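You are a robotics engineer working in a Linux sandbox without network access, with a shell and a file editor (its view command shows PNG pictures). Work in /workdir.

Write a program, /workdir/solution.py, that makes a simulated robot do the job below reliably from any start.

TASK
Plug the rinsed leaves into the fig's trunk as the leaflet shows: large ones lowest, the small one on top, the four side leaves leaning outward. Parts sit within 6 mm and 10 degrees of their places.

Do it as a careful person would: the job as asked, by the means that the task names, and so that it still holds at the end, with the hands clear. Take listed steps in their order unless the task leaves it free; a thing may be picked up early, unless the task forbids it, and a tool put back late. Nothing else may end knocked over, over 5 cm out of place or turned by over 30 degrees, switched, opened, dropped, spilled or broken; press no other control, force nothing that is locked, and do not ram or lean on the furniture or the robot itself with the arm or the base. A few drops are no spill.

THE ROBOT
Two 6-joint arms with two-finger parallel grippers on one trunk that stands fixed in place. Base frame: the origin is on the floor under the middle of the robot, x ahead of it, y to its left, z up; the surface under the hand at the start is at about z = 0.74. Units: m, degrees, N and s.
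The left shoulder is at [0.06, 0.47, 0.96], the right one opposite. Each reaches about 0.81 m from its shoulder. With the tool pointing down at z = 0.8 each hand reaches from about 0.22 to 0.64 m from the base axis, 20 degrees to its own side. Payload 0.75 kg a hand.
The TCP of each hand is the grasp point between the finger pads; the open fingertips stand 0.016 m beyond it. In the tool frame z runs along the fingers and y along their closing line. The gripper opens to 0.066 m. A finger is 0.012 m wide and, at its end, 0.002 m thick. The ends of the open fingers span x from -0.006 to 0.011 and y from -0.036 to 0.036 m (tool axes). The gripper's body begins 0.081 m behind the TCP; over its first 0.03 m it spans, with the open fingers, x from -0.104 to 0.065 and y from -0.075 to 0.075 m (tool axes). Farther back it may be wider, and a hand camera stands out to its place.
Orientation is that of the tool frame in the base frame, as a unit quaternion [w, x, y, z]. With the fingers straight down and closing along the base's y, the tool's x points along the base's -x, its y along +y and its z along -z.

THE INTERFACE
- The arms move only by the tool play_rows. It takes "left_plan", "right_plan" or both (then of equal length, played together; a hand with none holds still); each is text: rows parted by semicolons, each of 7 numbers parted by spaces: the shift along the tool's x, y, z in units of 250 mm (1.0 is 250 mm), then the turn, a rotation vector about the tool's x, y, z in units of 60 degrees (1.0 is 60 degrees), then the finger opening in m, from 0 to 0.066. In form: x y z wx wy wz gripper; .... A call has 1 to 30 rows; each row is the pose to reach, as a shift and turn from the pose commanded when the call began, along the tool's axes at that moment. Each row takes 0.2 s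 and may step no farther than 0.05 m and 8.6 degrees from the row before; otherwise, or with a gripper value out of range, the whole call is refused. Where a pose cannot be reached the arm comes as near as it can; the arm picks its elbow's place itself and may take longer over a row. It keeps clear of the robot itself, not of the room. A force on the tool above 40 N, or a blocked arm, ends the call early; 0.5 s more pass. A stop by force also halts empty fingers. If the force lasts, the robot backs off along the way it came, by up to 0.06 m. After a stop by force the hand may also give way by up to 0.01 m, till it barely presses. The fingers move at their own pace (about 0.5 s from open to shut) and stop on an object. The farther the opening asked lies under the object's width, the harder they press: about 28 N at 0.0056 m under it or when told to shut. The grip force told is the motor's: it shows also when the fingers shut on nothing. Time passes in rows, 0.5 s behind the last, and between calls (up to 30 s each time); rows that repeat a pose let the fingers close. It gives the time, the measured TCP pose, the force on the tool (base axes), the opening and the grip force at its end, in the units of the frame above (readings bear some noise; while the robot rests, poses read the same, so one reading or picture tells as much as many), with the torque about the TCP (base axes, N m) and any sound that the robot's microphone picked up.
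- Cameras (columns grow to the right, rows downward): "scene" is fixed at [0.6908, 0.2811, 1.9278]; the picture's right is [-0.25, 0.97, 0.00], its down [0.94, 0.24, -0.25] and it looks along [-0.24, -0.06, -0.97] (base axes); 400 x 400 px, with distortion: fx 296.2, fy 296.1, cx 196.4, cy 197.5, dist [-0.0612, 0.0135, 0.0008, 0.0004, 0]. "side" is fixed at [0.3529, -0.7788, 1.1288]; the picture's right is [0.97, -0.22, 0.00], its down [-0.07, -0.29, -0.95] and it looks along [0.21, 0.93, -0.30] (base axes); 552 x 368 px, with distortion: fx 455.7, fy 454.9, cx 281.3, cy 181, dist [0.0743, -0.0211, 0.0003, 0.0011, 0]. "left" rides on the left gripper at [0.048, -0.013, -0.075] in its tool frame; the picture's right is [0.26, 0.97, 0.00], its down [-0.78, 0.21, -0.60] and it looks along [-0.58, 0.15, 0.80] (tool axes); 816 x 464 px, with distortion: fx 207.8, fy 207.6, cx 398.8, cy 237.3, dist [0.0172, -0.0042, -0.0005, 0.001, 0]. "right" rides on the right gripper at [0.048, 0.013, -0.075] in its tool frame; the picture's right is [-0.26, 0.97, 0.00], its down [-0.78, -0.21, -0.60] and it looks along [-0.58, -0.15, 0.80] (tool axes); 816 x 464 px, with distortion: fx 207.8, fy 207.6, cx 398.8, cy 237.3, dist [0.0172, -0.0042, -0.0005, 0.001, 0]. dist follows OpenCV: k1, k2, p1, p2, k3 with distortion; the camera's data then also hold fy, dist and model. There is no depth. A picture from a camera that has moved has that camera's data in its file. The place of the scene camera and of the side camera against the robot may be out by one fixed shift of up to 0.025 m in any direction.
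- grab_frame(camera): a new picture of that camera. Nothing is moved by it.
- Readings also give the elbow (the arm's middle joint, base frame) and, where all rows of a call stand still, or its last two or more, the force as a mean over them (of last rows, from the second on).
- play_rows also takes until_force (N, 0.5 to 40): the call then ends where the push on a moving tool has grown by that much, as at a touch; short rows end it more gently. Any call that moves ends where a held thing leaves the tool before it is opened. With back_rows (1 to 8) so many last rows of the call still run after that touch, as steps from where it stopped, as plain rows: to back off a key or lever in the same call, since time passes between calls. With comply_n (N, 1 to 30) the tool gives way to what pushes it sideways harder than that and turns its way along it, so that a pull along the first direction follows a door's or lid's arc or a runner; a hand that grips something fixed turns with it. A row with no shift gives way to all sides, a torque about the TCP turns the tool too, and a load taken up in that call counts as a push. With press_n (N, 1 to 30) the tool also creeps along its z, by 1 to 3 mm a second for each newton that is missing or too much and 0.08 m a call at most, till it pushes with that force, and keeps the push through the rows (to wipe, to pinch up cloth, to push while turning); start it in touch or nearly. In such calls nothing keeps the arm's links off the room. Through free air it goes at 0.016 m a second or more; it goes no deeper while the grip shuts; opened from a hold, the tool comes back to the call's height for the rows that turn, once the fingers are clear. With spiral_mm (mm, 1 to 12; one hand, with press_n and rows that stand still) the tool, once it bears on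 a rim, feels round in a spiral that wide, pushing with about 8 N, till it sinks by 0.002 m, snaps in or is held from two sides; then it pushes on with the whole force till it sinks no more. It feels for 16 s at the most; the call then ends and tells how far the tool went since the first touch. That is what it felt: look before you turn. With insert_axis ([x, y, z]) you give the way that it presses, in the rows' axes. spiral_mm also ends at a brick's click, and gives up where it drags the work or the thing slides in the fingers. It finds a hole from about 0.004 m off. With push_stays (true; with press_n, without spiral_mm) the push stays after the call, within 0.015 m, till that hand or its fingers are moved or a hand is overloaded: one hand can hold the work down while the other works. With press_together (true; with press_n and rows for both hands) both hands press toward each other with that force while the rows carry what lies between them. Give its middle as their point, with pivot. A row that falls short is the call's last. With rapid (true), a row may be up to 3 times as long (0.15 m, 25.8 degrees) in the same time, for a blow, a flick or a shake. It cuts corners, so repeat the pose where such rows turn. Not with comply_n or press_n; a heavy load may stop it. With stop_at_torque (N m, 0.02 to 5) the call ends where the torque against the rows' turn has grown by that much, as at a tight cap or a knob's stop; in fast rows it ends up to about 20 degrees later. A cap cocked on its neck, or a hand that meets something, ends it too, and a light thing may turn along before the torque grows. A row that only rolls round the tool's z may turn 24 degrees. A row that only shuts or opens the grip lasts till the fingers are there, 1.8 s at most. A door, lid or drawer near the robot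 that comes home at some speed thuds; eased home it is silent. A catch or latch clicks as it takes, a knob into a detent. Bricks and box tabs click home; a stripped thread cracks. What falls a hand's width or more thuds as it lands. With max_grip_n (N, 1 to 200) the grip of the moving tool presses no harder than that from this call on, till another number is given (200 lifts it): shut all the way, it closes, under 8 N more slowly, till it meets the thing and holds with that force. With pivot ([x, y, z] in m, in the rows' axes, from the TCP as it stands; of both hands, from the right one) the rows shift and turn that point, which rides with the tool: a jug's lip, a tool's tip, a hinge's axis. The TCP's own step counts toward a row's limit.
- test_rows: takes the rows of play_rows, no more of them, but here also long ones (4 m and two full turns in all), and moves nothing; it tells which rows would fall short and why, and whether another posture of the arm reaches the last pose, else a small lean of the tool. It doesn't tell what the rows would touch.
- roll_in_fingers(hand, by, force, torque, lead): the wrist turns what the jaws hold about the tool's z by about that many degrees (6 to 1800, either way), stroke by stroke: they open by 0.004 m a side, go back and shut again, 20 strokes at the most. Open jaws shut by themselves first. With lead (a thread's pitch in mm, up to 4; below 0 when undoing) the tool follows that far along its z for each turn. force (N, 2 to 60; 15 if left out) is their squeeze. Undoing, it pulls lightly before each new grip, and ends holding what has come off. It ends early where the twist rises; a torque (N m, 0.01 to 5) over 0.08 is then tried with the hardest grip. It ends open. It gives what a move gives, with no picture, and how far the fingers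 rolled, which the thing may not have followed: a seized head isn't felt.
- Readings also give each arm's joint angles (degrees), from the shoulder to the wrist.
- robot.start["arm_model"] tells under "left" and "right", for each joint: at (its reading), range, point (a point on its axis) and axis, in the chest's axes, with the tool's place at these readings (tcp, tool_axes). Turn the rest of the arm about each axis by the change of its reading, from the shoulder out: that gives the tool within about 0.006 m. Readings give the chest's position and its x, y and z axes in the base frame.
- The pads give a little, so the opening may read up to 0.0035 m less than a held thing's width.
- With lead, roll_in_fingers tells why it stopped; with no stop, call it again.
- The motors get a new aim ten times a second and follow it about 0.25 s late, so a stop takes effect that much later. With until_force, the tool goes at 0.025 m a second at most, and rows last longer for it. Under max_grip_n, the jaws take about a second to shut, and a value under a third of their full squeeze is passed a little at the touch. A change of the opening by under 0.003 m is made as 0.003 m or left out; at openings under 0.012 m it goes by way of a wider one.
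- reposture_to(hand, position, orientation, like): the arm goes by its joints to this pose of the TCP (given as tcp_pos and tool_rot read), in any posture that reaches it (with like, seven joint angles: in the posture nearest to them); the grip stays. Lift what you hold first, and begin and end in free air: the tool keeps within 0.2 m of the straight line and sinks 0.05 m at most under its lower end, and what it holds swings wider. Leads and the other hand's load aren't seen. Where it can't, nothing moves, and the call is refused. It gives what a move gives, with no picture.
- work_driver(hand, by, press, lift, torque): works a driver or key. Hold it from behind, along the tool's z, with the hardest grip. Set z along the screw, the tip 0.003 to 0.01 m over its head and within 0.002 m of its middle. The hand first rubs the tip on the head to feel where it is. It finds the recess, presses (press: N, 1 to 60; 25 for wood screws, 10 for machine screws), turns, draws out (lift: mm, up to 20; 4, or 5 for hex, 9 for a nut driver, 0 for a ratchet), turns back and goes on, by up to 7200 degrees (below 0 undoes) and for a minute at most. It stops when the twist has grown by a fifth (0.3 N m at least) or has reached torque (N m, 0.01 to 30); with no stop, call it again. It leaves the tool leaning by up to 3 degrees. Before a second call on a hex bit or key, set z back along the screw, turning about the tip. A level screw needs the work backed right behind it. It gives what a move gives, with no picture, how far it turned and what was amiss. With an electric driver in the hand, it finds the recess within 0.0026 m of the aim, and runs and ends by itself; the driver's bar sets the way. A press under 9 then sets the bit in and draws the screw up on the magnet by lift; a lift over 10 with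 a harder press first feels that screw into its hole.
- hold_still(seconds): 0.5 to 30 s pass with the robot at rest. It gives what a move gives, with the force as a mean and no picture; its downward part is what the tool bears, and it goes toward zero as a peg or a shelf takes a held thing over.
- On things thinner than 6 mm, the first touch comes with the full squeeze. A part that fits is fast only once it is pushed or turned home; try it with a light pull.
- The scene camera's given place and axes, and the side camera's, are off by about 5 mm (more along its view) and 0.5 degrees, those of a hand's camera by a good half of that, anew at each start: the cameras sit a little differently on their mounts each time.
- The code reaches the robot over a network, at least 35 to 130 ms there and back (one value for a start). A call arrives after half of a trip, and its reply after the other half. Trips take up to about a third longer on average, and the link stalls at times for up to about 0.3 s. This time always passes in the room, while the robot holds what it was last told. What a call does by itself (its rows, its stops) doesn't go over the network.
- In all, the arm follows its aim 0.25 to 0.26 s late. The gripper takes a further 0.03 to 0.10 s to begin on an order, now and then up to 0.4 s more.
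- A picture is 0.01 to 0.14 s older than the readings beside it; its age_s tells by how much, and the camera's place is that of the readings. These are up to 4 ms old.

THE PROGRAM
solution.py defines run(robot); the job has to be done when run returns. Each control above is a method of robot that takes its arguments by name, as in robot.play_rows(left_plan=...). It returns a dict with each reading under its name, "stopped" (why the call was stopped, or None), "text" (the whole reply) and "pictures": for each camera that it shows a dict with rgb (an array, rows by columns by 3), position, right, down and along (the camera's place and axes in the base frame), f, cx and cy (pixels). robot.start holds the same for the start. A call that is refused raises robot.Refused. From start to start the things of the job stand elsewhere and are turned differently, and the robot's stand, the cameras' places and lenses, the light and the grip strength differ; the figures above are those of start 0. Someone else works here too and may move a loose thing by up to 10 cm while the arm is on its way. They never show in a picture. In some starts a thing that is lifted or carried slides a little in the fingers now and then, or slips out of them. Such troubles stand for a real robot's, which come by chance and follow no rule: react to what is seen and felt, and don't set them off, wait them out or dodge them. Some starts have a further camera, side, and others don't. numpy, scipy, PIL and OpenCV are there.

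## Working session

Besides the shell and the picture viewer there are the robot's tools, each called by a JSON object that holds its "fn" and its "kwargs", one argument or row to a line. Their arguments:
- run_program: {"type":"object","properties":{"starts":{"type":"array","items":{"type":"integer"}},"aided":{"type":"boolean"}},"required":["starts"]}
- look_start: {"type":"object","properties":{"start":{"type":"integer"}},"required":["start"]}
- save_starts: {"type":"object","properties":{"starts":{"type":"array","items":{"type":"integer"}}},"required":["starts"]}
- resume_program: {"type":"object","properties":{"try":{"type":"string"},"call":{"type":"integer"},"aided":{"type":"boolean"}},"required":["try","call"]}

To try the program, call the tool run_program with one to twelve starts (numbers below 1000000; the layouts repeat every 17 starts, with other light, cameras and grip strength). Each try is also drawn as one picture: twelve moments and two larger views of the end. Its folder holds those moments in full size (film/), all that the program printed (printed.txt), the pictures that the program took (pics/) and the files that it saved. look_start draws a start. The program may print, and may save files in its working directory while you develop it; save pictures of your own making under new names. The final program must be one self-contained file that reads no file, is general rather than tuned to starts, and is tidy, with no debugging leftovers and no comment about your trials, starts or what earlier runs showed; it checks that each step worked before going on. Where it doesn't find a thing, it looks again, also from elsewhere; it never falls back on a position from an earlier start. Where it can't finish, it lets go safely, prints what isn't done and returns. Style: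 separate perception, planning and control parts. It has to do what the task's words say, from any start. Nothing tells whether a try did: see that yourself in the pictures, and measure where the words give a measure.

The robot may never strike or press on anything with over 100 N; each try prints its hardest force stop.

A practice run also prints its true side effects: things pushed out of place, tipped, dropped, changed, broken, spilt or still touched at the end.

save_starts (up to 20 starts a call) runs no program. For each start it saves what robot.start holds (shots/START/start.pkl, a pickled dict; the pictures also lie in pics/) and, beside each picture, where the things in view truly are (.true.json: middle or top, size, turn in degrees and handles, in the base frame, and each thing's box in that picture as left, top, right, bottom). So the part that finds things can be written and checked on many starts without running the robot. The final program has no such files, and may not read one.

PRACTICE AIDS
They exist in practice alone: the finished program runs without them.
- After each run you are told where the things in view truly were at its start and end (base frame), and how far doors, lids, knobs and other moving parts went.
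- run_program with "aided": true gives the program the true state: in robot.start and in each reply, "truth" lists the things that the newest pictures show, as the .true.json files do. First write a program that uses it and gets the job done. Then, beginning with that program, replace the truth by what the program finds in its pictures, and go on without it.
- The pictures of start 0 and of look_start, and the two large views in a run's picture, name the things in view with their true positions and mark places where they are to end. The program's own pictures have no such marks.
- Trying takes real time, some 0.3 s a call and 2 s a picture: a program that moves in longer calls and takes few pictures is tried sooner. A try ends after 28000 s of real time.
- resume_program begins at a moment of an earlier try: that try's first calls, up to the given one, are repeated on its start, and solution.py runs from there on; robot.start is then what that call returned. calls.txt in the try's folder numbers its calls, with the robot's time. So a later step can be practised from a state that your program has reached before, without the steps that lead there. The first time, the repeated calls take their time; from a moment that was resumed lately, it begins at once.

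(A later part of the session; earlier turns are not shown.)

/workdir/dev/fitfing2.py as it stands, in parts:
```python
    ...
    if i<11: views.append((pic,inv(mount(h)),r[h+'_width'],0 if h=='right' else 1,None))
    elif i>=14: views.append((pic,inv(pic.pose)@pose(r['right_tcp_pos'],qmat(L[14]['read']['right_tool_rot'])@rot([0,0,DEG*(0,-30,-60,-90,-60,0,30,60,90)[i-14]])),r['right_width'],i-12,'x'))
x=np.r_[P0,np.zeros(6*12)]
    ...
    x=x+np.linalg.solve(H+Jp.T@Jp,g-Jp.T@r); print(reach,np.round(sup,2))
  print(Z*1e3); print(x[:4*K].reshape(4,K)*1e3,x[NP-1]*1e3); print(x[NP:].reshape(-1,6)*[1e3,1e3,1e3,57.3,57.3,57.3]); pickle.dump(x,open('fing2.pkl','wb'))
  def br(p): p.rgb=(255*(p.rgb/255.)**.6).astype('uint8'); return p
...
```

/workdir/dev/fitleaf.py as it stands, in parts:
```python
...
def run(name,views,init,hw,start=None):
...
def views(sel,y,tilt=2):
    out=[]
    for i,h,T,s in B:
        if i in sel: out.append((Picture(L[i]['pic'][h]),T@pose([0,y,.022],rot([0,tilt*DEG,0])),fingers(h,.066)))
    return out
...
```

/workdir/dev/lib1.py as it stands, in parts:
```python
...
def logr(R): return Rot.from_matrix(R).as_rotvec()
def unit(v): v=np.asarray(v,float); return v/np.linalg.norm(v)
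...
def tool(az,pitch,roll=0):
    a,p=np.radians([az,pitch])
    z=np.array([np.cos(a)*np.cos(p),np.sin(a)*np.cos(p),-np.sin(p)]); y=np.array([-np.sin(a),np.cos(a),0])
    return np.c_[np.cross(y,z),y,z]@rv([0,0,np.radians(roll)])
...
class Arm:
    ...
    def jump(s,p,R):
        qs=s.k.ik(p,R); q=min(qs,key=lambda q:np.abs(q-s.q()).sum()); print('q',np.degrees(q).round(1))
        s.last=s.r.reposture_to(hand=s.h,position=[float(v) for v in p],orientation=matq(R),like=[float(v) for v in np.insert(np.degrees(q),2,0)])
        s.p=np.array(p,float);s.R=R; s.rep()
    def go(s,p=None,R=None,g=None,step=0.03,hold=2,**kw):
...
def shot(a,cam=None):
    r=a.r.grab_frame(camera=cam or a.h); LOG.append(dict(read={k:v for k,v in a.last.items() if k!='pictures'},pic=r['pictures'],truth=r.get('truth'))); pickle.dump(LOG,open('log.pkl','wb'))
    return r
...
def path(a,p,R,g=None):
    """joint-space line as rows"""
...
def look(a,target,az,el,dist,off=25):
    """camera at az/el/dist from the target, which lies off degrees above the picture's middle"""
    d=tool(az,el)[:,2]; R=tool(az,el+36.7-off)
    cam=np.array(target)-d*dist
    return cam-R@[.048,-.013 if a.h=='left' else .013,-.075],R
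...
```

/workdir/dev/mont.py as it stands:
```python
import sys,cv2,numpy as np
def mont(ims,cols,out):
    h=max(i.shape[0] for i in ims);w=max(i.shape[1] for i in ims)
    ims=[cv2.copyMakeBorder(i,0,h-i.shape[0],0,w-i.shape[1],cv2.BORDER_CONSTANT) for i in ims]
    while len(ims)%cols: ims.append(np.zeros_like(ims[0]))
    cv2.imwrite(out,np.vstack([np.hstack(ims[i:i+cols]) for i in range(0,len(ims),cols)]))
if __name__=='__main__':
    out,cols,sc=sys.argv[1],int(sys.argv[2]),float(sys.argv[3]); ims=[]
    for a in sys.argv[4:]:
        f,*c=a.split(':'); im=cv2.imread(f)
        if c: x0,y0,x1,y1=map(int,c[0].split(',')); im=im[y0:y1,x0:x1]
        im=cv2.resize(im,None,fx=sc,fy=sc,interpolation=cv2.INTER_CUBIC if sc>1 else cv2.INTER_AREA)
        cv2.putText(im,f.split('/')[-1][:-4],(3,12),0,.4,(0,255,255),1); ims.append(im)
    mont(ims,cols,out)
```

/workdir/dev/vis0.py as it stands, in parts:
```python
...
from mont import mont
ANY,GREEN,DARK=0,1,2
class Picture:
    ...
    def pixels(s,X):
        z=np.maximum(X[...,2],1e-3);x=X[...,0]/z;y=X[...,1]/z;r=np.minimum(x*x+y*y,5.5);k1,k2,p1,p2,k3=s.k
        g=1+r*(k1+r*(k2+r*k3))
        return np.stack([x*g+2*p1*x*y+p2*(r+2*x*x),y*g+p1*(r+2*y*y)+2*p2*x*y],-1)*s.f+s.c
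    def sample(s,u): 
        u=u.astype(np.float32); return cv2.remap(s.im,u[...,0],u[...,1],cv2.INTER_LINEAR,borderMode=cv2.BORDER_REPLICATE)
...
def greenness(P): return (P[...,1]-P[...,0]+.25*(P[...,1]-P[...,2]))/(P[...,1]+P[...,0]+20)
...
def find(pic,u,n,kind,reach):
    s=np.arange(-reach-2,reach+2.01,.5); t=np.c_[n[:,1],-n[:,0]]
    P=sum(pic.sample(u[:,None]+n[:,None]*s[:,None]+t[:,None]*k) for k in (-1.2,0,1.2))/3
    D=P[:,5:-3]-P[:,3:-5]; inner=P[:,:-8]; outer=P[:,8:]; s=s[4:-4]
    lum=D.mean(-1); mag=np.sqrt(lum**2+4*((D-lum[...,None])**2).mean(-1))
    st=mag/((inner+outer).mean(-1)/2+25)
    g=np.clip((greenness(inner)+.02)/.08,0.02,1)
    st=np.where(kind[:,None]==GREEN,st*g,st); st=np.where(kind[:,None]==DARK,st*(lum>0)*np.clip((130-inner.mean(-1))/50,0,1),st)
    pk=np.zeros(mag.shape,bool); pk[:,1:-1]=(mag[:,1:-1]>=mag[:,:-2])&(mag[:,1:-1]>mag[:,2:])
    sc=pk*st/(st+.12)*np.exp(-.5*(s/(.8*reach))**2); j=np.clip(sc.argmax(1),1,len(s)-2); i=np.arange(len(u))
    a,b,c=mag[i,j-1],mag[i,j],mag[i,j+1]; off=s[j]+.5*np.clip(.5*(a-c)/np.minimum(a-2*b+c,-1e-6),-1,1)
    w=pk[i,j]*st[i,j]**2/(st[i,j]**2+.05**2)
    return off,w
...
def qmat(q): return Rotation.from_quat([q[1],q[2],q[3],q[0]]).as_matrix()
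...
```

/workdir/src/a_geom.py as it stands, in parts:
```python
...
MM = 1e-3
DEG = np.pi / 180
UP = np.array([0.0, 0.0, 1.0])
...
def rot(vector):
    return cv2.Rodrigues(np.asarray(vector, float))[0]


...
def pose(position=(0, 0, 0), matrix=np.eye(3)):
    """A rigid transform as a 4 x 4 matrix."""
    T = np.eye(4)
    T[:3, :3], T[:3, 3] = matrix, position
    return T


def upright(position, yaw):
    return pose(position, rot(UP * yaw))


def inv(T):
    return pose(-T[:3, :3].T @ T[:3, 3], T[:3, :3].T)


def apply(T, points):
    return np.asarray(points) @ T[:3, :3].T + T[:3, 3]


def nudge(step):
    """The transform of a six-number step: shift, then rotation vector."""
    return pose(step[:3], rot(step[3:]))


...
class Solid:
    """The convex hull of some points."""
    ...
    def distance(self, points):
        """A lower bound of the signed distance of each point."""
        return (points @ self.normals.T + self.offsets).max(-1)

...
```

View /workdir/tmp/a.png

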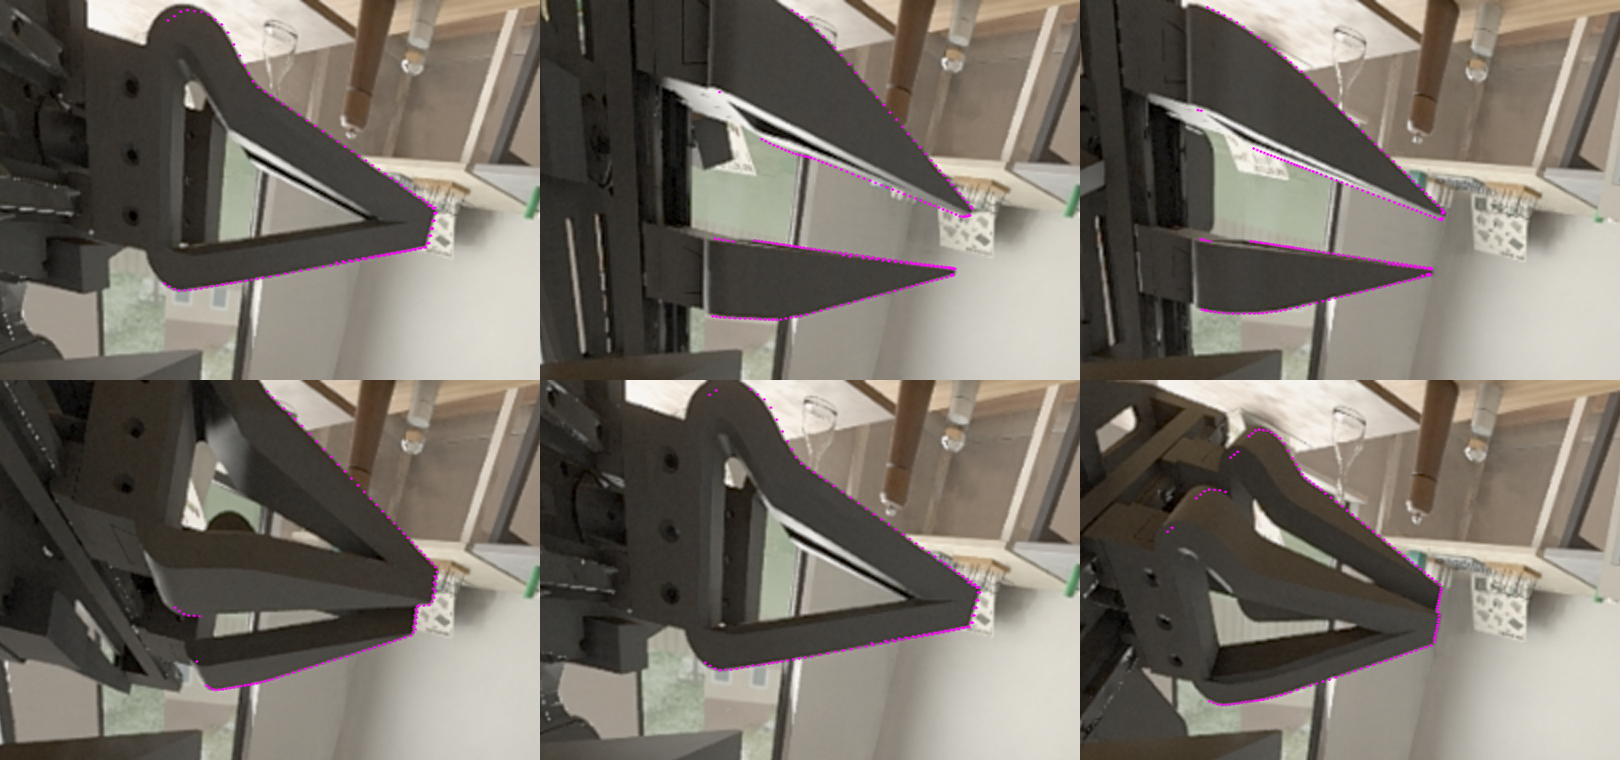

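```bash
cd /workdir/dev; python3 - <<'EOF'
s=open('vis0.py').read()
s=s.replace("ANY,GREEN,DARK=0,1,2","ANY,GREEN,DARK,LEAF=0,1,2,3")
s=s.replace("    pk=np.zeros","""    G=greenness(P); dg=G[:,3:-5]-G[:,5:-3]; lf=kind[:,None]==LEAF
    mag=np.where(lf,dg,mag); st=np.where(lf,np.maximum(dg,0)*3*np.clip((.03-greenness(outer))/.05,0,1),st)
    pk=np.zeros""")
open('vis0.py','w').write(s)
EOF
cat > fitleaf2.py <<'EOF'
from fitleaf import *
import fitleaf
fitleaf.GREEN=LEAF
print([(i,h,round(s,2)) for i,h,T,s in B])
xl,i1=run('large',views(range(12),.0525)+views(range(13,21),-.105),[.004,.026,.132,35*DEG,55*DEG,0],.04)
xm,i2=run('medium',views(range(12),-.0525)+views(range(13,21),.105),[.003,.026,.102,25*DEG,42*DEG,0],.032)
xs,i3=run('small',views(range(13,21),0),[.001,.027,.077,8*DEG,26*DEG,0],.024)
for x in(xl,xm,xs): print(x[7:].reshape(4,K)*1e3)
mont([i1[k] for k in (0,5,8,10)]+[i2[k] for k in (2,4,6,11)]+i3,4,'../tmp/a.png'); pickle.dump((xl,xm,xs),open('leaf_lms.pkl','wb'))
EOF
time python3 fitleaf2.py
```

```text
[(0, 'right', np.float64(0.85)), (1, 'right', np.float64(0.92)), (2, 'right', np.float64(0.9)), (3, 'right', np.float64(0.95)), (4, 'right', np.float64(0.91)), (5, 'right', np.float64(0.8)), (6, 'right', np.float64(0.85)), (7, 'right', np.float64(0.91)), (8, 'right', np.float64(0.91)), (9, 'right', np.float64(0.86)), (10, 'right', np.float64(0.86)), (11, 'right', np.float64(0.96)), (13, 'left', np.float64(0.79)), (14, 'left', np.float64(0.62)), (15, 'left', np.float64(0.75)), (16, 'left', np.float64(0.91)), (17, 'left', np.float64(0.86)), (18, 'left', np.float64(0.32)), (19, 'left', np.float64(0.49)), (20, 'left', np.float64(0.51))]
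large [0.9  0.81 0.6  0.7  0.36 0.72 0.6  0.89 0.53 0.56 0.67 0.78 0.47 0.   0.13 0.21 0.37 0.02 0.   0.  ] [  2.21  27.37 134.68  36.96  52.54   2.24   0.57] bbox [  1.78 -41.38  27.37] [118.68  41.21  89.12]
medium [0.96 0.97 0.82 0.66 0.43 0.52 0.39 0.84 0.83 0.14 0.73 0.78 0.45 0.08 0.   0.58 0.01 0.   0.02 0.  ] [  1.36  26.99 103.44  24.4   42.93   4.31   0.97] bbox [  0.91 -32.48  26.99] [75.23 32.88 95.51]
small [0.74 0.06 0.28 0.3  0.53 0.24 0.34 0.01] [ 1.64 29.95 73.79  5.51 30.63  5.11 -3.18] bbox [ -0.77 -26.06  29.95] [29.44 21.98 97.12]
[[ 2.45 11.15 18.43 26.92 29.09 31.69 38.04 40.97 39.16 33.   25.86 16.03  0.85]
 [ 0.51  2.33  4.16  6.05  5.98  6.41  8.15  8.18  8.54  6.7   4.34  2.91  0.31]
 [ 2.37  9.91 17.3  26.25 29.07 31.46 38.52 41.59 39.16 33.58 26.1  15.68  0.79]
 [ 0.54  2.74  5.16  5.94  5.95  7.75  6.89  8.29  9.    6.8   5.    2.49  0.03]]
[[ 1.95  8.23 13.84 20.43 22.66 24.93 30.17 32.51 31.08 26.79 20.71 12.74  0.69]
 [ 0.5   1.96  2.68  4.89  5.15  5.25  7.45  6.51  6.34  5.87  3.89  1.96  0.23]
 [ 1.89  7.73 13.35 20.51 22.72 24.89 29.99 32.81 31.49 27.45 21.09 12.8   0.58]
 [ 0.38  1.52  3.25  3.82  3.88  5.27  5.6   6.29  6.3   4.29  3.62  2.15  0.04]]
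[[ 1.43  5.7   9.54 13.95 15.5  17.02 21.23 23.13 22.35 19.41 15.37  9.34  0.49]
 [ 0.19  0.58  1.73  3.5   3.88  4.16  5.62  6.37  6.39  5.47  3.35  1.59  0.01]
 [ 1.41  6.45 11.19 16.28 17.82 18.79 21.85 24.34 24.29 20.94 15.76  9.29  0.44]
 [ 0.36  2.1   3.34  4.22  4.7   5.23  4.6   4.24  4.22  3.72  3.13  1.93  0.16]]
real	0m24.765s
user	0m24.581s
sys	0m0.398s
```

View /workdir/tmp/a.png

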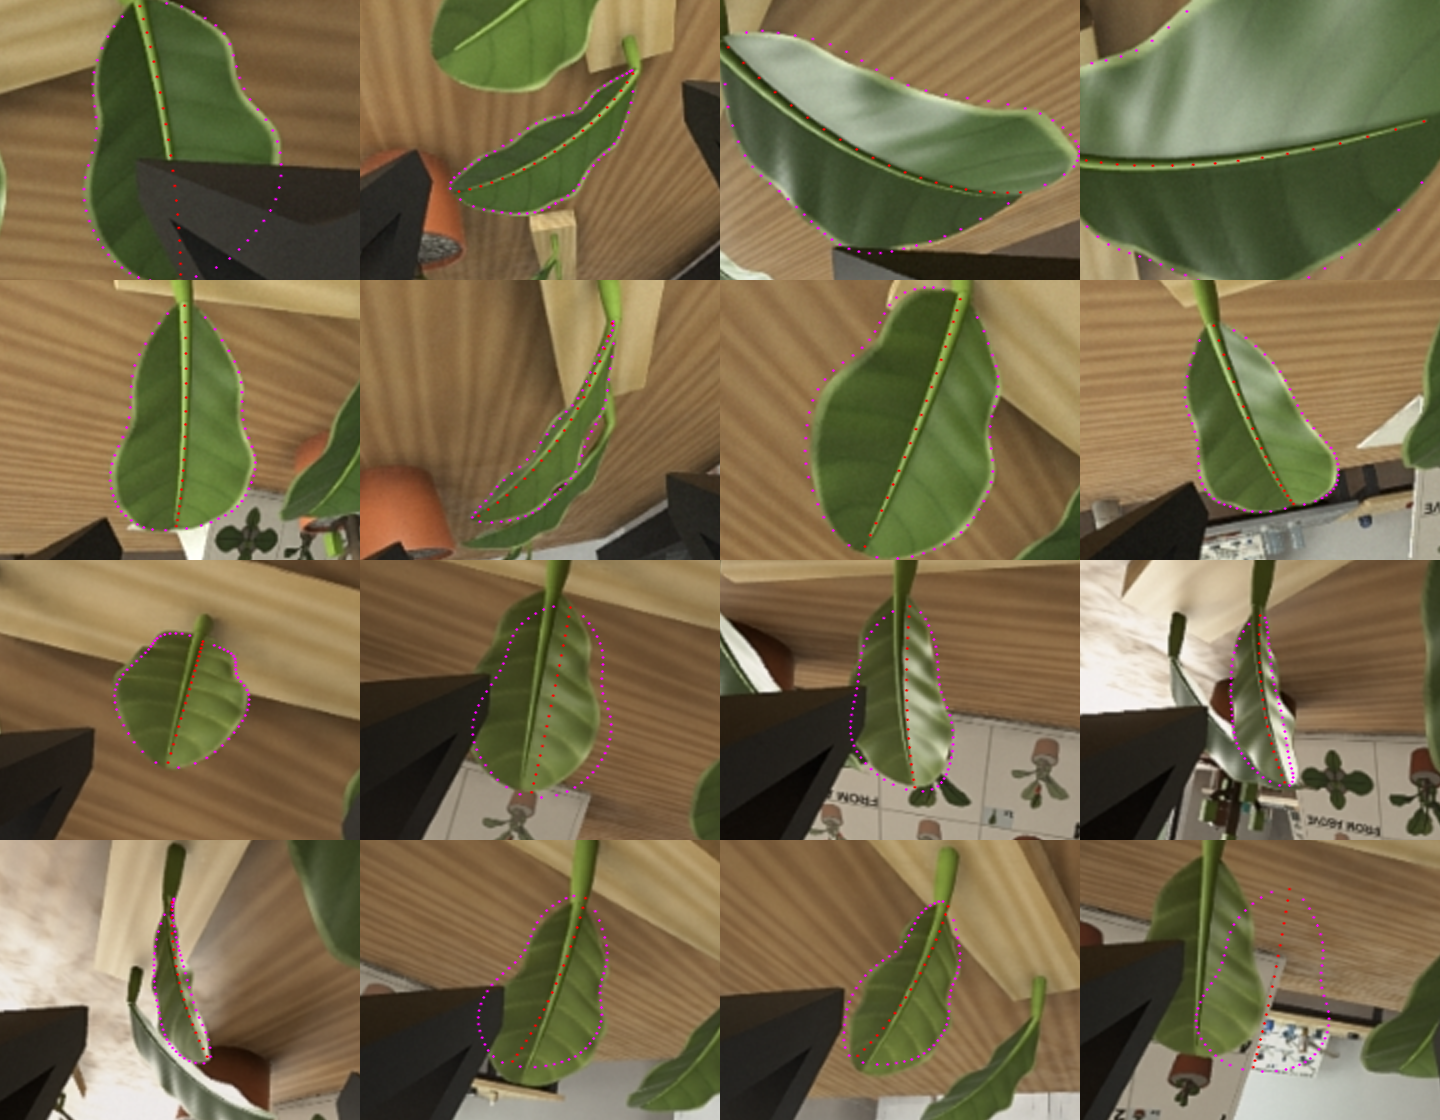

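```bash
cd /workdir/dev; cat > clear1.py <<'EOF'
exec(open('/workdir/src/a_geom.py').read())
np.set_printoptions(precision=2,suppress=True,linewidth=200)
from scipy.interpolate import CubicSpline
S=np.array([0,.04,.1,.2,.3,.4,.5,.6,.7,.8,.88,.95,1.0]); W=CubicSpline(S,[.05,.25,.43,.64,.705,.77,.93,1,.955,.82,.635,.39,.02])
LEAF=dict(L=(.0015,.027,.135,37,54,.0405),M=(.001,.027,.1035,25,45,.032),S=(.0003,.027,.076,8,30,.024))
def blade(k,n=34,m=11):
    x0,z0,L,a,b,hw=LEAF[k]; s=np.linspace(0,1,n)**1.3; th=(a+b*s)*DEG; r=L/(b*DEG)
    M=np.c_[x0+r*(np.cos(a*DEG)-np.cos(th)),0*s,z0+r*(np.sin(th)-np.sin(a*DEG))]; N=np.c_[-np.cos(th),0*s,np.sin(th)]
    return np.vstack([M+(hw*W(s))[:,None]*(v*np.array([0,1,0])+.2*abs(v)*N) for v in np.linspace(-1,1,m)])
BLD={k:blade(k) for k in LEAF}
stem=np.array([[.004*np.cos(a),.004*np.sin(a),z] for a in np.arange(8)*np.pi/4 for z in np.arange(0,.028,.004)])
def corners(c,h): return np.array([[a,b,d] for a in(-1,1) for b in(-1,1) for d in(-1,1)])*h+c
def boxc(c,h,n=3): g=np.linspace(-1,1,n); return np.array([[a,b,d] for a in g for b in g for d in np.linspace(-1,1,9)])*h+c
SOCK=dict(l=(0,.028,.118,90),r=(0,-.028,.118,-90),f=(.028,0,.146,0),n=(-.028,0,.146,180),t=(0,0,.178,0))
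def potc(skip):
    P=[boxc([x,y,z-.0115],[.0058,.0058,.0115]) for k,(x,y,z,_) in SOCK.items() if k!=skip]
    P.append([[.007*np.cos(a),.007*np.sin(a),z] for a in np.arange(12)*np.pi/6 for z in np.arange(.07,.156,.004)])
    P.append([[.052*np.cos(a),.052*np.sin(a),.08] for a in np.arange(60)*np.pi/30])
    for k in 'fn':
        if k!=skip: P.append([[SOCK[k][0]*u,y,.108+.015*u+z] for u in np.linspace(0,1,8) for y,z in((.004,0),(-.004,0),(0,.004),(0,-.004))])
    return np.vstack(P)
ST=[(16,9.2,-.6,0,1.8),(-30,18.2,-17.9,4.7,22.4),(-37,19.6,-20.4,5.4,24.9),(-44,27,-23,6.1,25.7),(-52,28,-25.7,6.9,26.7),(-57,24,-24,7.3,27.3),(-70,20,-22,7,28)]
FING=np.array([(x,y,z) for z,a,b,c,d in ST for x in(a,b) for y in(c,d)])*MM
def grip(w):
    S=[Solid((FING+[0,w/2,0])*[1,s,1]) for s in(1,-1)]
    for c,h in [((0,0,-.085),(.025,.075,.016)),((.053,0,-.086),(.013,.025,.014)),((-.075,0,-.105),(.03,.024,.027)),((-.01,0,-.15),(.04,.04,.055))]: S.append(Solid(corners(np.array(c),np.array(h))))
    return S
def toolR(az,p):
    z=np.array([np.cos(az)*np.cos(p),np.sin(az)*np.cos(p),-np.sin(p)]); y=np.array([-np.sin(az),np.cos(az),0]); return np.c_[np.cross(y,z),y,z]
def grasp(alpha,pitch,d,h,roll=0):
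    R=toolR(-alpha*DEG,pitch*DEG)@rot([0,0,roll*DEG]); return pose(UP*h-R@[.0035,0,d],R)
def clr(G,T,P): Q=apply(inv(T),P); return min(s.distance(Q).min() for s in G)
def placed(k,leaf): x,y,z,a=SOCK[k]; return apply(upright([x,y,z],a*DEG),np.vstack([BLD[leaf],stem]))
def env(k,others):
    x,y,z,a0=SOCK[k]; return apply(inv(upright([x,y,z],a0*DEG)),np.vstack([potc(k)]+[placed(*o) for o in others]))
G=grip(.014); own=boxc([0,0,-.0115],[.0058,.0058,.0115],5)
AL=np.arange(0,181,15); PI=[-10,0,10,20,30,40,50,60,70,80]
def table(title,P,roll=0):
    print(title); print('     '+''.join('%7d'%a for a in AL))
    for p in PI:
        row=[]
        for a in AL:
            best=max((min(clr(G,grasp(a,p,d,h,roll),P),.03),h,d) for d in(.010,) for h in np.arange(.004,.026,.002)); row.append('%4.0f/%-2d'%(best[0]*1e3,round(best[1]*1e3)))
        print('%4d '%p+''.join(row))
if __name__=='__main__':
    for lf in 'LMS': table('own blade + socket '+lf,np.vstack([BLD[lf][BLD[lf][:,2]>.029],own]))
    for ttl,lf,k,others in [('large 2nd','L','l',[('r','L')]),('medium 2nd','M','f',[('l','L'),('r','L'),('n','M')]),('medium first of all','M','f',[('n','M')]),('small','S','t',[('l','L'),('r','L'),('n','M'),('f','M')])]:
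        table(ttl,np.vstack([BLD[lf][BLD[lf][:,2]>.029],own,env(k,others)]))
EOF
time python3 clear1.py
```

```text
own blade + socket L
           0     15     30     45     60     75     90    105    120    135    150    165    180
 -10    6/18   6/18   6/18   6/18   6/18   5/18   6/18   5/18   5/16   5/16   4/14  -8/4   -9/4 
   0    7/18   6/16   7/16   7/16   6/16   5/16   6/16   6/16   6/16   6/16  -6/24 -16/24 -13/24
  10    8/16   7/16   6/14   6/14   6/14   5/14   6/14   6/14   6/14   1/24  -4/20  -7/16  -6/14
  20    7/16   6/14   6/14   5/12   4/12   4/12   4/12   5/12   5/14   1/20  -9/4  -15/4  -19/4 
  30    6/14   5/14   4/12   3/12   2/10   1/10   1/6    1/6   -0/8   -5/12 -15/20 -24/24 -24/24
  40    4/14   3/12   2/10   1/10  -1/8   -2/4   -5/4   -7/4  -11/4  -13/4  -16/20 -16/22 -15/24
  50    3/12   1/10   0/8   -1/4   -5/24  -6/24  -9/24  -9/20 -10/24 -10/22 -10/24 -10/24  -9/24
  60    1/10  -1/4   -3/4   -4/24  -5/24  -6/24  -9/24  -9/18  -9/24 -10/14 -10/20 -10/20  -9/18
  70   -1/8   -3/20  -4/22  -4/24  -5/24  -5/24  -6/24  -8/24  -8/24  -7/24  -8/24  -7/24  -6/24
  80   -3/24  -3/24  -4/24  -4/24  -5/24  -5/24  -5/24  -6/24  -5/24  -6/24  -5/24  -5/24  -4/24
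own blade + socket M
           0     15     30     45     60     75     90    105    120    135    150    165    180
 -10    6/18   6/18   5/18   5/16   5/16   6/18   6/18   6/18   6/18   5/16   5/16   5/18   5/18
   0    7/16   6/16   6/16   6/16   5/16   6/16   7/16   6/16   7/16   6/16   6/16   6/16   6/16
  10    7/16   6/14   6/14   6/14   5/14   6/14   6/16   7/16   6/16   6/14   6/14   3/18   1/22
  20    6/14   6/14   5/14   5/12   4/12   5/12   5/14   6/14   6/14   5/12   0/20   1/20   1/20
  30    5/14   4/14   4/12   3/12   2/10   2/10   2/12   4/12   4/14   2/10   2/12   1/16   1/18
  40    4/12   3/12   2/10   1/10  -0/8   -0/4    0/4   -1/4   -1/4   -1/4   -4/6   -7/8   -8/10
  50    2/12   1/10  -1/8   -2/4   -5/4   -6/4   -8/4   -8/6  -10/24 -13/24 -15/4  -15/4  -14/4 
  60    1/4   -1/4   -4/24  -5/24  -6/24  -8/24 -10/16 -10/22 -10/24 -10/24 -10/24 -10/22 -10/20
  70   -3/4   -4/24  -5/24  -5/24  -6/24  -8/24 -10/24 -10/22 -10/24 -10/20 -10/24 -10/24 -10/6 
  80   -4/24  -4/24  -5/24  -6/24  -7/24  -7/24  -8/22  -9/24 -10/24  -9/24  -9/24  -9/24  -8/24
own blade + socket S
           0     15     30     45     60     75     90    105    120    135    150    165    180
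 -10    5/18   5/16   5/16   5/18   6/18   6/18   7/20   6/20   5/16   5/16   5/16   5/16   5/18
   0    6/16   6/16   5/16   6/16   6/16   7/18   8/18   7/18   6/16   5/16   6/16   6/16   6/16
  10    6/14   6/14   6/14   6/14   6/14   7/16   8/16   7/16   6/14   6/14   6/14   6/14   6/14
  20    5/14   5/14   4/12   5/12   5/14   6/16   8/16   6/14   4/12   5/12   5/14   5/14   6/14
  30    4/14   4/12   3/12   3/12   3/12   5/14   7/18   6/16   3/12   3/12   4/12   4/14   4/14
  40    3/12   2/12   2/10   0/10   2/10   2/12   4/12   6/16   3/12   0/10   2/10   3/12   4/12
  50    1/10   0/6   -1/4   -1/4   -1/4   -1/4    1/6    2/12   3/12  -1/8   -1/4    1/8    2/10
  60   -1/4   -4/4   -4/4   -7/4   -7/4   -5/4   -2/4   -2/10  -3/12  -4/14  -5/16  -8/4   -7/14
  70   -4/24  -6/24  -9/20 -10/12  -7/4   -5/6   -6/8   -7/10  -7/12  -7/12  -9/12 -10/16 -10/24
  80   -7/24  -9/18 -10/8  -10/4   -8/6   -7/8   -7/10  -7/10  -9/10 -10/10 -10/12 -10/12 -10/24
large 2nd
           0     15     30     45     60     75     90    105    120    135    150    165    180
 -10  -18/4  -15/4   -9/24  -6/24  -8/20  -8/22  -4/4    5/18   5/16   5/16   4/14  -8/4   -9/4 
   0   -8/24 -11/24  -9/14  -5/24  -8/24  -8/24  -4/24   6/16   6/16   6/16  -6/24 -16/24 -13/24
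  10   -8/4  -10/4  -10/4   -6/20  -8/4   -8/4   -4/24   5/16   6/14   1/24  -4/20  -7/16  -6/14
  20  -33/24 -27/4  -19/24  -7/6   -8/8   -8/14  -4/24   5/12   5/14   1/20  -9/4  -15/4  -19/4 
  30  -16/24 -16/24 -16/24 -14/10  -8/24  -6/24  -5/16   1/6   -0/8   -5/12 -15/20 -24/24 -24/24
  40    0/24  -4/22  -8/24  -9/20  -8/24  -6/24  -7/6   -7/4  -11/4  -13/4  -16/20 -16/22 -15/24
  50   -4/10  -5/14  -9/24  -9/14  -7/24  -6/24  -9/24  -9/20 -10/24 -10/22 -10/24 -10/24  -9/24
  60   -1/24  -3/22  -9/24  -9/22  -8/24  -7/24  -9/24  -9/18  -9/24 -10/14 -10/20 -10/20  -9/18
  70   -1/8   -3/20  -8/24  -9/16  -8/24  -8/24  -6/24  -8/24  -8/24  -7/24  -8/24  -7/24  -6/24
  80   -3/24  -3/24  -6/22  -8/24  -8/24  -8/24  -5/24  -6/24  -5/24  -6/24  -5/24  -5/24  -4/24
medium 2nd
           0     15     30     45     60     75     90    105    120    135    150    165    180
 -10   -7/4  -10/4  -10/6   -9/16 -11/24 -10/24 -10/24  -5/4   -0/8    5/16   5/16   5/18   5/18
   0  -19/24 -19/24  -9/4   -8/4  -10/8   -9/6   -9/4   -7/4   -2/4    6/16   6/16   6/16   6/16
  10   -8/16 -10/16 -10/4  -17/24 -22/4  -28/4  -24/4  -14/18  -6/14   2/10   6/14   3/18   1/22
  20  -16/4  -15/4  -15/8  -17/24 -17/24 -17/24 -20/24 -16/18 -11/4   -6/4    0/20   1/20   1/20
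  30  -26/24 -28/24 -16/22 -14/6  -12/24  -6/24  -4/24  -6/24  -6/24  -8/24   2/12   1/16   1/18
  40   -9/24 -13/24 -14/24 -14/24 -13/24  -4/14  -2/10  -5/12  -5/14  -7/12  -4/6   -7/8   -8/10
  50    1/16  -3/22  -5/24  -4/24  -6/24  -8/24  -8/4   -8/6  -10/24 -13/24 -15/4  -15/4  -14/4 
  60   -8/4   -6/4   -7/6   -5/24  -6/24  -8/24 -10/16 -10/22 -10/24 -10/24 -10/24 -10/22 -10/20
  70   -3/24  -4/24  -5/24  -5/24  -6/24  -8/24 -10/24 -10/22 -10/24 -10/20 -10/24 -10/24 -10/6 
  80   -4/24  -4/24  -5/24  -6/24  -7/24  -7/24  -8/22  -9/24 -10/24  -9/24  -9/24  -9/24  -8/24
medium first of all
           0     15     30     45     60     75     90    105    120    135    150    165    180
 -10   -7/4   -9/10  -9/24  -6/4   -2/4    3/14   6/18   6/18   6/18   5/16   5/16   5/18   5/18
   0  -19/24 -19/24  -9/14  -6/24  -2/24   3/22   7/16   6/16   7/16   6/16   6/16   6/16   6/16
  10   -8/16 -10/22 -10/4   -6/18  -3/24   2/20   6/16   7/16   6/16   6/14   6/14   3/18   1/22
  20  -16/4  -15/4  -13/4   -6/12  -3/24   1/18   5/14   6/14   6/14   5/12   0/20   1/20   1/20
  30  -26/24 -28/24 -16/22 -12/4   -5/4    0/14   2/12   4/12   4/14   2/10   2/12   1/16   1/18
  40   -9/24 -13/24 -14/24 -14/24 -13/24  -2/8    0/4   -1/4   -1/4   -1/4   -4/6   -7/8   -8/10
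  50    1/16  -3/22  -5/24  -4/24  -6/24  -6/4   -8/4   -8/6  -10/24 -13/24 -15/4  -15/4  -14/4 
  60   -8/4   -6/4   -7/6   -5/24  -6/24  -8/24 -10/16 -10/22 -10/24 -10/24 -10/24 -10/22 -10/20
  70   -3/24  -4/24  -5/24  -5/24  -6/24  -8/24 -10/24 -10/22 -10/24 -10/20 -10/24 -10/24 -10/6 
  80   -4/24  -4/24  -5/24  -6/24  -7/24  -7/24  -8/22  -9/24 -10/24  -9/24  -9/24  -9/24  -8/24
small
           0     15     30     45     60     75     90    105    120    135    150    165    180
 -10   -6/4   -7/4   -7/4  -10/4  -10/4  -12/4  -13/4  -12/4  -10/4  -10/4   -7/4   -7/4   -6/4 
   0   -8/14  -8/8   -7/6  -11/4  -13/4  -27/24 -29/24 -27/24 -13/4  -11/4   -7/6   -8/8   -8/14
  10   -8/4   -9/4   -9/4  -10/22 -10/24 -10/24  -9/24 -10/24 -10/24 -10/22  -9/4   -9/4   -8/4 
  20  -12/6  -10/4  -10/6  -10/18  -3/24   1/18   0/16   1/18  -3/24 -10/18 -10/6  -10/4  -12/6 
  30  -10/24 -12/24 -13/24 -10/24  -6/10  -3/4   -5/4   -3/4   -6/10 -10/24 -13/24 -12/24 -10/24
  40   -2/24  -2/24  -4/24  -3/24  -1/20   0/18   2/20   4/24   1/24  -3/24  -4/24  -2/24  -2/24
  50   -4/6   -3/8   -3/10  -2/10  -3/8   -1/4    1/6    2/12   1/16  -1/16  -4/10  -3/8   -4/6 
  60   -3/18  -5/24  -5/8   -7/4   -7/4   -5/4   -2/4   -2/10  -3/12  -4/14  -5/16  -9/12  -7/14
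  70   -4/24  -6/24  -9/20 -10/12  -7/4   -5/6   -6/8   -7/10  -7/12  -7/12  -9/12 -10/16 -10/24
  80   -7/24  -9/18 -10/8  -10/4   -8/6   -7/8   -7/10  -7/10  -9/10 -10/10 -10/12 -10/12 -10/24
real	0m7.499s
user	0m6.513s
sys	0m1.167s
```

```bash
cd /workdir; cat dev/lib1.py > solution.py; cat >> solution.py <<'EOF'
def run(robot):
    R=Arm(robot,'right');L=Arm(robot,'left')
    Arm.rep=lambda s:None
    c=np.array([.48,.08,1.12])
    R.go([.35,-.2,1.1],tool(20,65)); path(R,[.42,-.15,1.08],tool(20,-5))
    L.go([.35,.35,1.1],tool(-20,65)); path(L,[.40,.30,1.1],tool(-20,-5))
    T=tool(35,0); path(R,c,T,g=.016)
    tgt=c-T[:,2]*.09
    p,Q=look(L,tgt,-55,0,.25,off=28); path(L,p,Q)
    for roll in (0,-45,-90,0,45,90):
        R.go(c,tool(35,0,roll)); L.last=R.last; shot(L)
    L.go([.35,.35,1.1],tool(-20,-5)); path(R,[.4,-.2,1.05],tool(20,45),g=.066)
    P=np.array([.595,-.037,.85])
    for az,el,d in [(70,35,.2),(75,10,.17),(55,5,.16),(10,10,.17),(0,35,.2),(20,50,.22),(-15,20,.2)]:
        p,Q=look(R,P,az,el,d,off=30)
        try: R.jump(p,Q)
        except Exception as e: print(az,el,e); continue
        shot(R)
EOF
```

```text
(no output)
```

{"fn": "run_program", "kwargs": {
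  "starts": [2],
  "aided": true
}}

```text
start 2: the program ran to its end; ended at 73 s after 38 calls; force stops 0; side effects: none; picture: runs/012_start2/film.png
truly, at the start (base frame, m): potted fig trunk middle [0.595, -0.037, 0.829], turned -77.0 degrees; medium fig leaf middle [0.443, 0.304, 0.8], turned 9.0 degrees; small fig leaf middle [0.437, 0.197, 0.801], turned 9.0 degrees; large fig leaf middle [0.498, 0.1, 0.795], turned 9.0 degrees; large fig leaf middle [0.482, -0.195, 0.795], turned 19.0 degrees; medium fig leaf middle [0.496, -0.301, 0.8], turned 19.0 degrees; drying block middle [0.423, 0.195, 0.751], turned -81.0 degrees; drying block middle [0.444, -0.264, 0.751], turned -71.0 degrees
truly, at the end (base frame, m): potted fig trunk middle [0.595, -0.037, 0.829], turned -77.0 degrees; medium fig leaf middle [0.443, 0.304, 0.8], turned 9.0 degrees; small fig leaf middle [0.437, 0.197, 0.801], turned 9.0 degrees; large fig leaf middle [0.498, 0.1, 0.795], turned 9.0 degrees; large fig leaf middle [0.421, -0.202, 0.795], turned 50.0 degrees; medium fig leaf middle [0.487, -0.285, 0.8], turned 50.0 degrees; drying block middle [0.423, 0.195, 0.751], turned -81.0 degrees; drying block middle [0.424, -0.28, 0.751], turned -40.0 degrees; leaflet middle [0.831, 0.084, 0.873], turned -97.0 degrees
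q [ 24.8  37.2  68.2  46.6  46.9 -69.7]
q [  19.2   45.4   78.3   94.3   52.6 -120.1]
q [  27.5   39.    98.1  137.7   42.2 -152.1]
q [ 54.3  38.4  92.6  70.8 -45.1 -48.1]
q [  53.6   38.    66.6  131.5  -53.3 -103.9]
q [  43.7   36.3   57.   164.7  -56.6 -151.3]
q [ 61.9  51.   55.5 113.2 -71.2 -80.5]
```

```bash
cd /workdir/dev; cat > body.py <<'EOF'
from vis0 import *
L=pickle.load(open('../runs/012_start2/log.pkl','rb')); x=pickle.load(open('fing2.pkl','rb'))
ims=[]
for i in (0,2,5,4):
    e=L[i]; pic=Picture(e['pic']['left']); r=e['read']; T=nudge(x[-6:])@inv(pic.pose)@pose(r['right_tcp_pos'],qmat(r['right_tool_rot']))
    s=3; zz,xx=np.meshgrid(np.arange(-230,30,1/s),np.arange(-120,90,1/s))
    eye=inv(T)[:3,3]; d=unit(eye*[1,1,0]); ax=np.array([d[1],-d[0],0]); print(eye,ax)
    X=(xx[...,None]*ax+zz[...,None]*UP)*MM; u=pic.pixels(apply(T,X)); im=(255*(pic.sample(u)/255)**.5).astype('uint8')[...,::-1].copy()
    for z in range(-220,30,20): cv2.line(im,((z+230)*s,0),((z+230)*s,8),(0,255,255)); cv2.putText(im,str(z),((z+230)*s-10,20),0,.35,(0,255,255))
    for v in range(-120,90,20):
        cv2.putText(im,str(v),(0,(v+120)*s+4),0,.35,(0,255,255))
        for z in range(-220,30,20): cv2.circle(im,((z+230)*s,(v+120)*s),1,(0,0,255),-1)
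    ims.append(im)
mont(ims,2,'../tmp/a.png')
mont([cv2.resize(e['pic']['right']['rgb'][0:230,270:560,::-1],None,fx=1.4,fy=1.4,interpolation=cv2.INTER_CUBIC) for e in L[6:]],4,'../tmp/b.png')
EOF
python3 body.py
```

```text
[ 0.    0.26 -0.08] [ 1. -0.  0.]
[-0.26  0.   -0.08] [0. 1. 0.]
[ 0.26  0.   -0.08] [ 0.01 -1.    0.  ]
[ 0.18  0.19 -0.08] [ 0.72 -0.69  0.  ]
```

View /workdir/tmp/a.png

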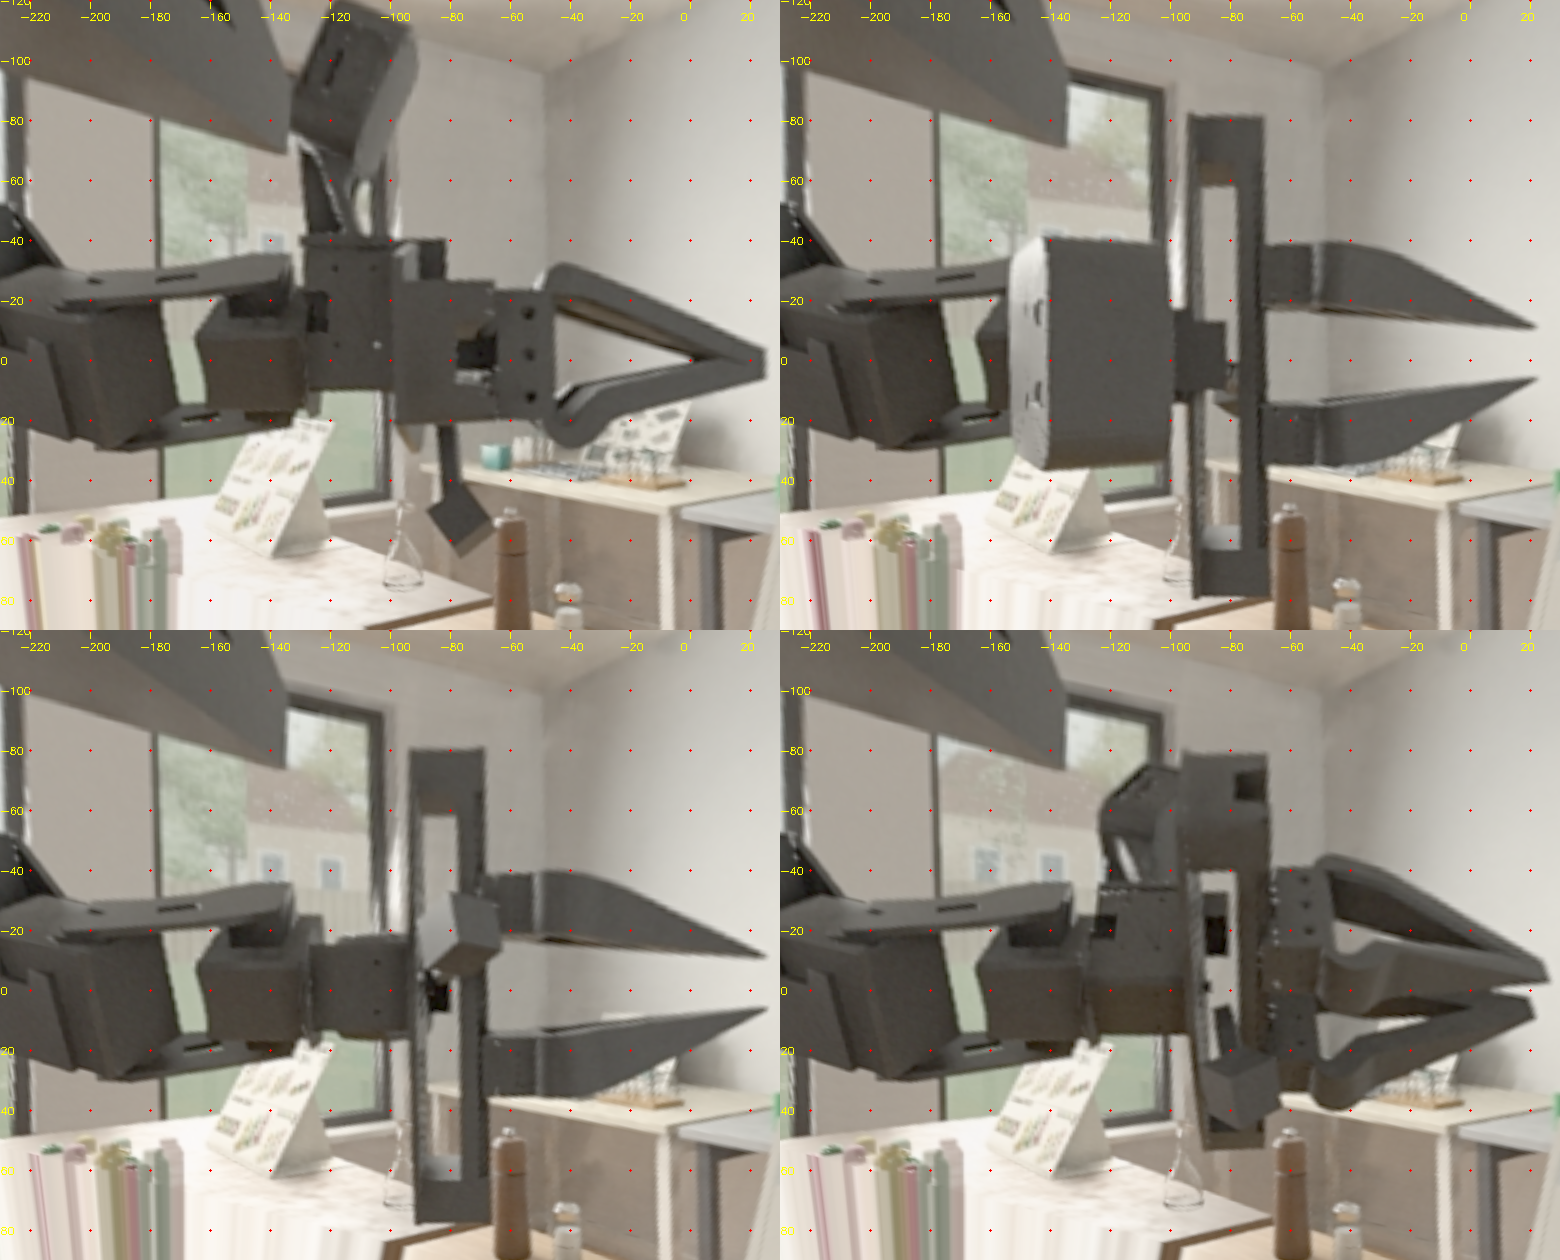

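View /workdir/tmp/b.png

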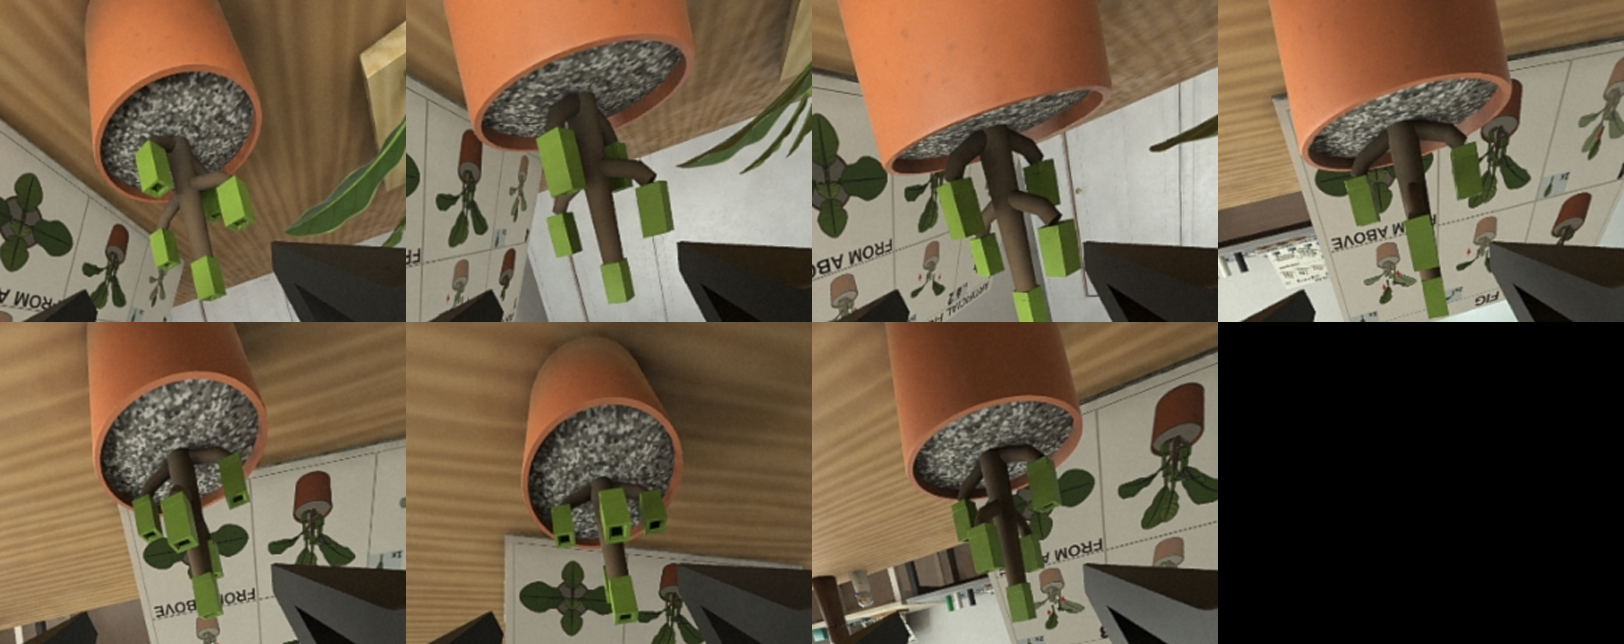

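```bash
cd /workdir; cat dev/lib1.py > solution.py; cat >> solution.py <<'EOF'
def rows(a,P):
    return ';'.join(' '.join('%.5f'%v for v in [*(a.R.T@(pp-a.p)/.25),*(np.degrees(logr(a.R.T@RR))/60),a.g]) for pp,RR in P)
def run(robot):
    R=Arm(robot,'right');L=Arm(robot,'left')
    c=np.array([.42,0,1.03])
    TR=tool(75,25); TL=tool(-75,-15)
    R.jump(c-TR[:,2]*.01,TR); R.go(g=.008)
    L.jump(c-TL[:,2]*.08-[0,0,.024],TL); L.go(g=.02)
    r=robot.test_rows(left_plan=rows(L,[(L.p+TL[:,2]*.01*k,TL) for k in range(1,14)])); print(r)
    shot(L); shot(R)
    for i in range(8):
        L.go(L.p+TL[:,2]*.01)
    shot(L); shot(R)
    L.go(g=0.0); L.go(L.p+[0,0,.01]); L.go(L.p+[0,0,.01]); shot(L); shot(R)
    L.go(L.p-TL[:,2]*.1)
    for x in (.3,.2,.15,.1,.05,0):
      for z in (.95,.9,.85,.8):
        r=robot.test_rows(left_plan=rows(L,[(np.array([x,.1,z]),tool(-90,30))])); print(x,z,r['text'][:200].replace('\n',' '))
EOF
```

```text
(no output)
```

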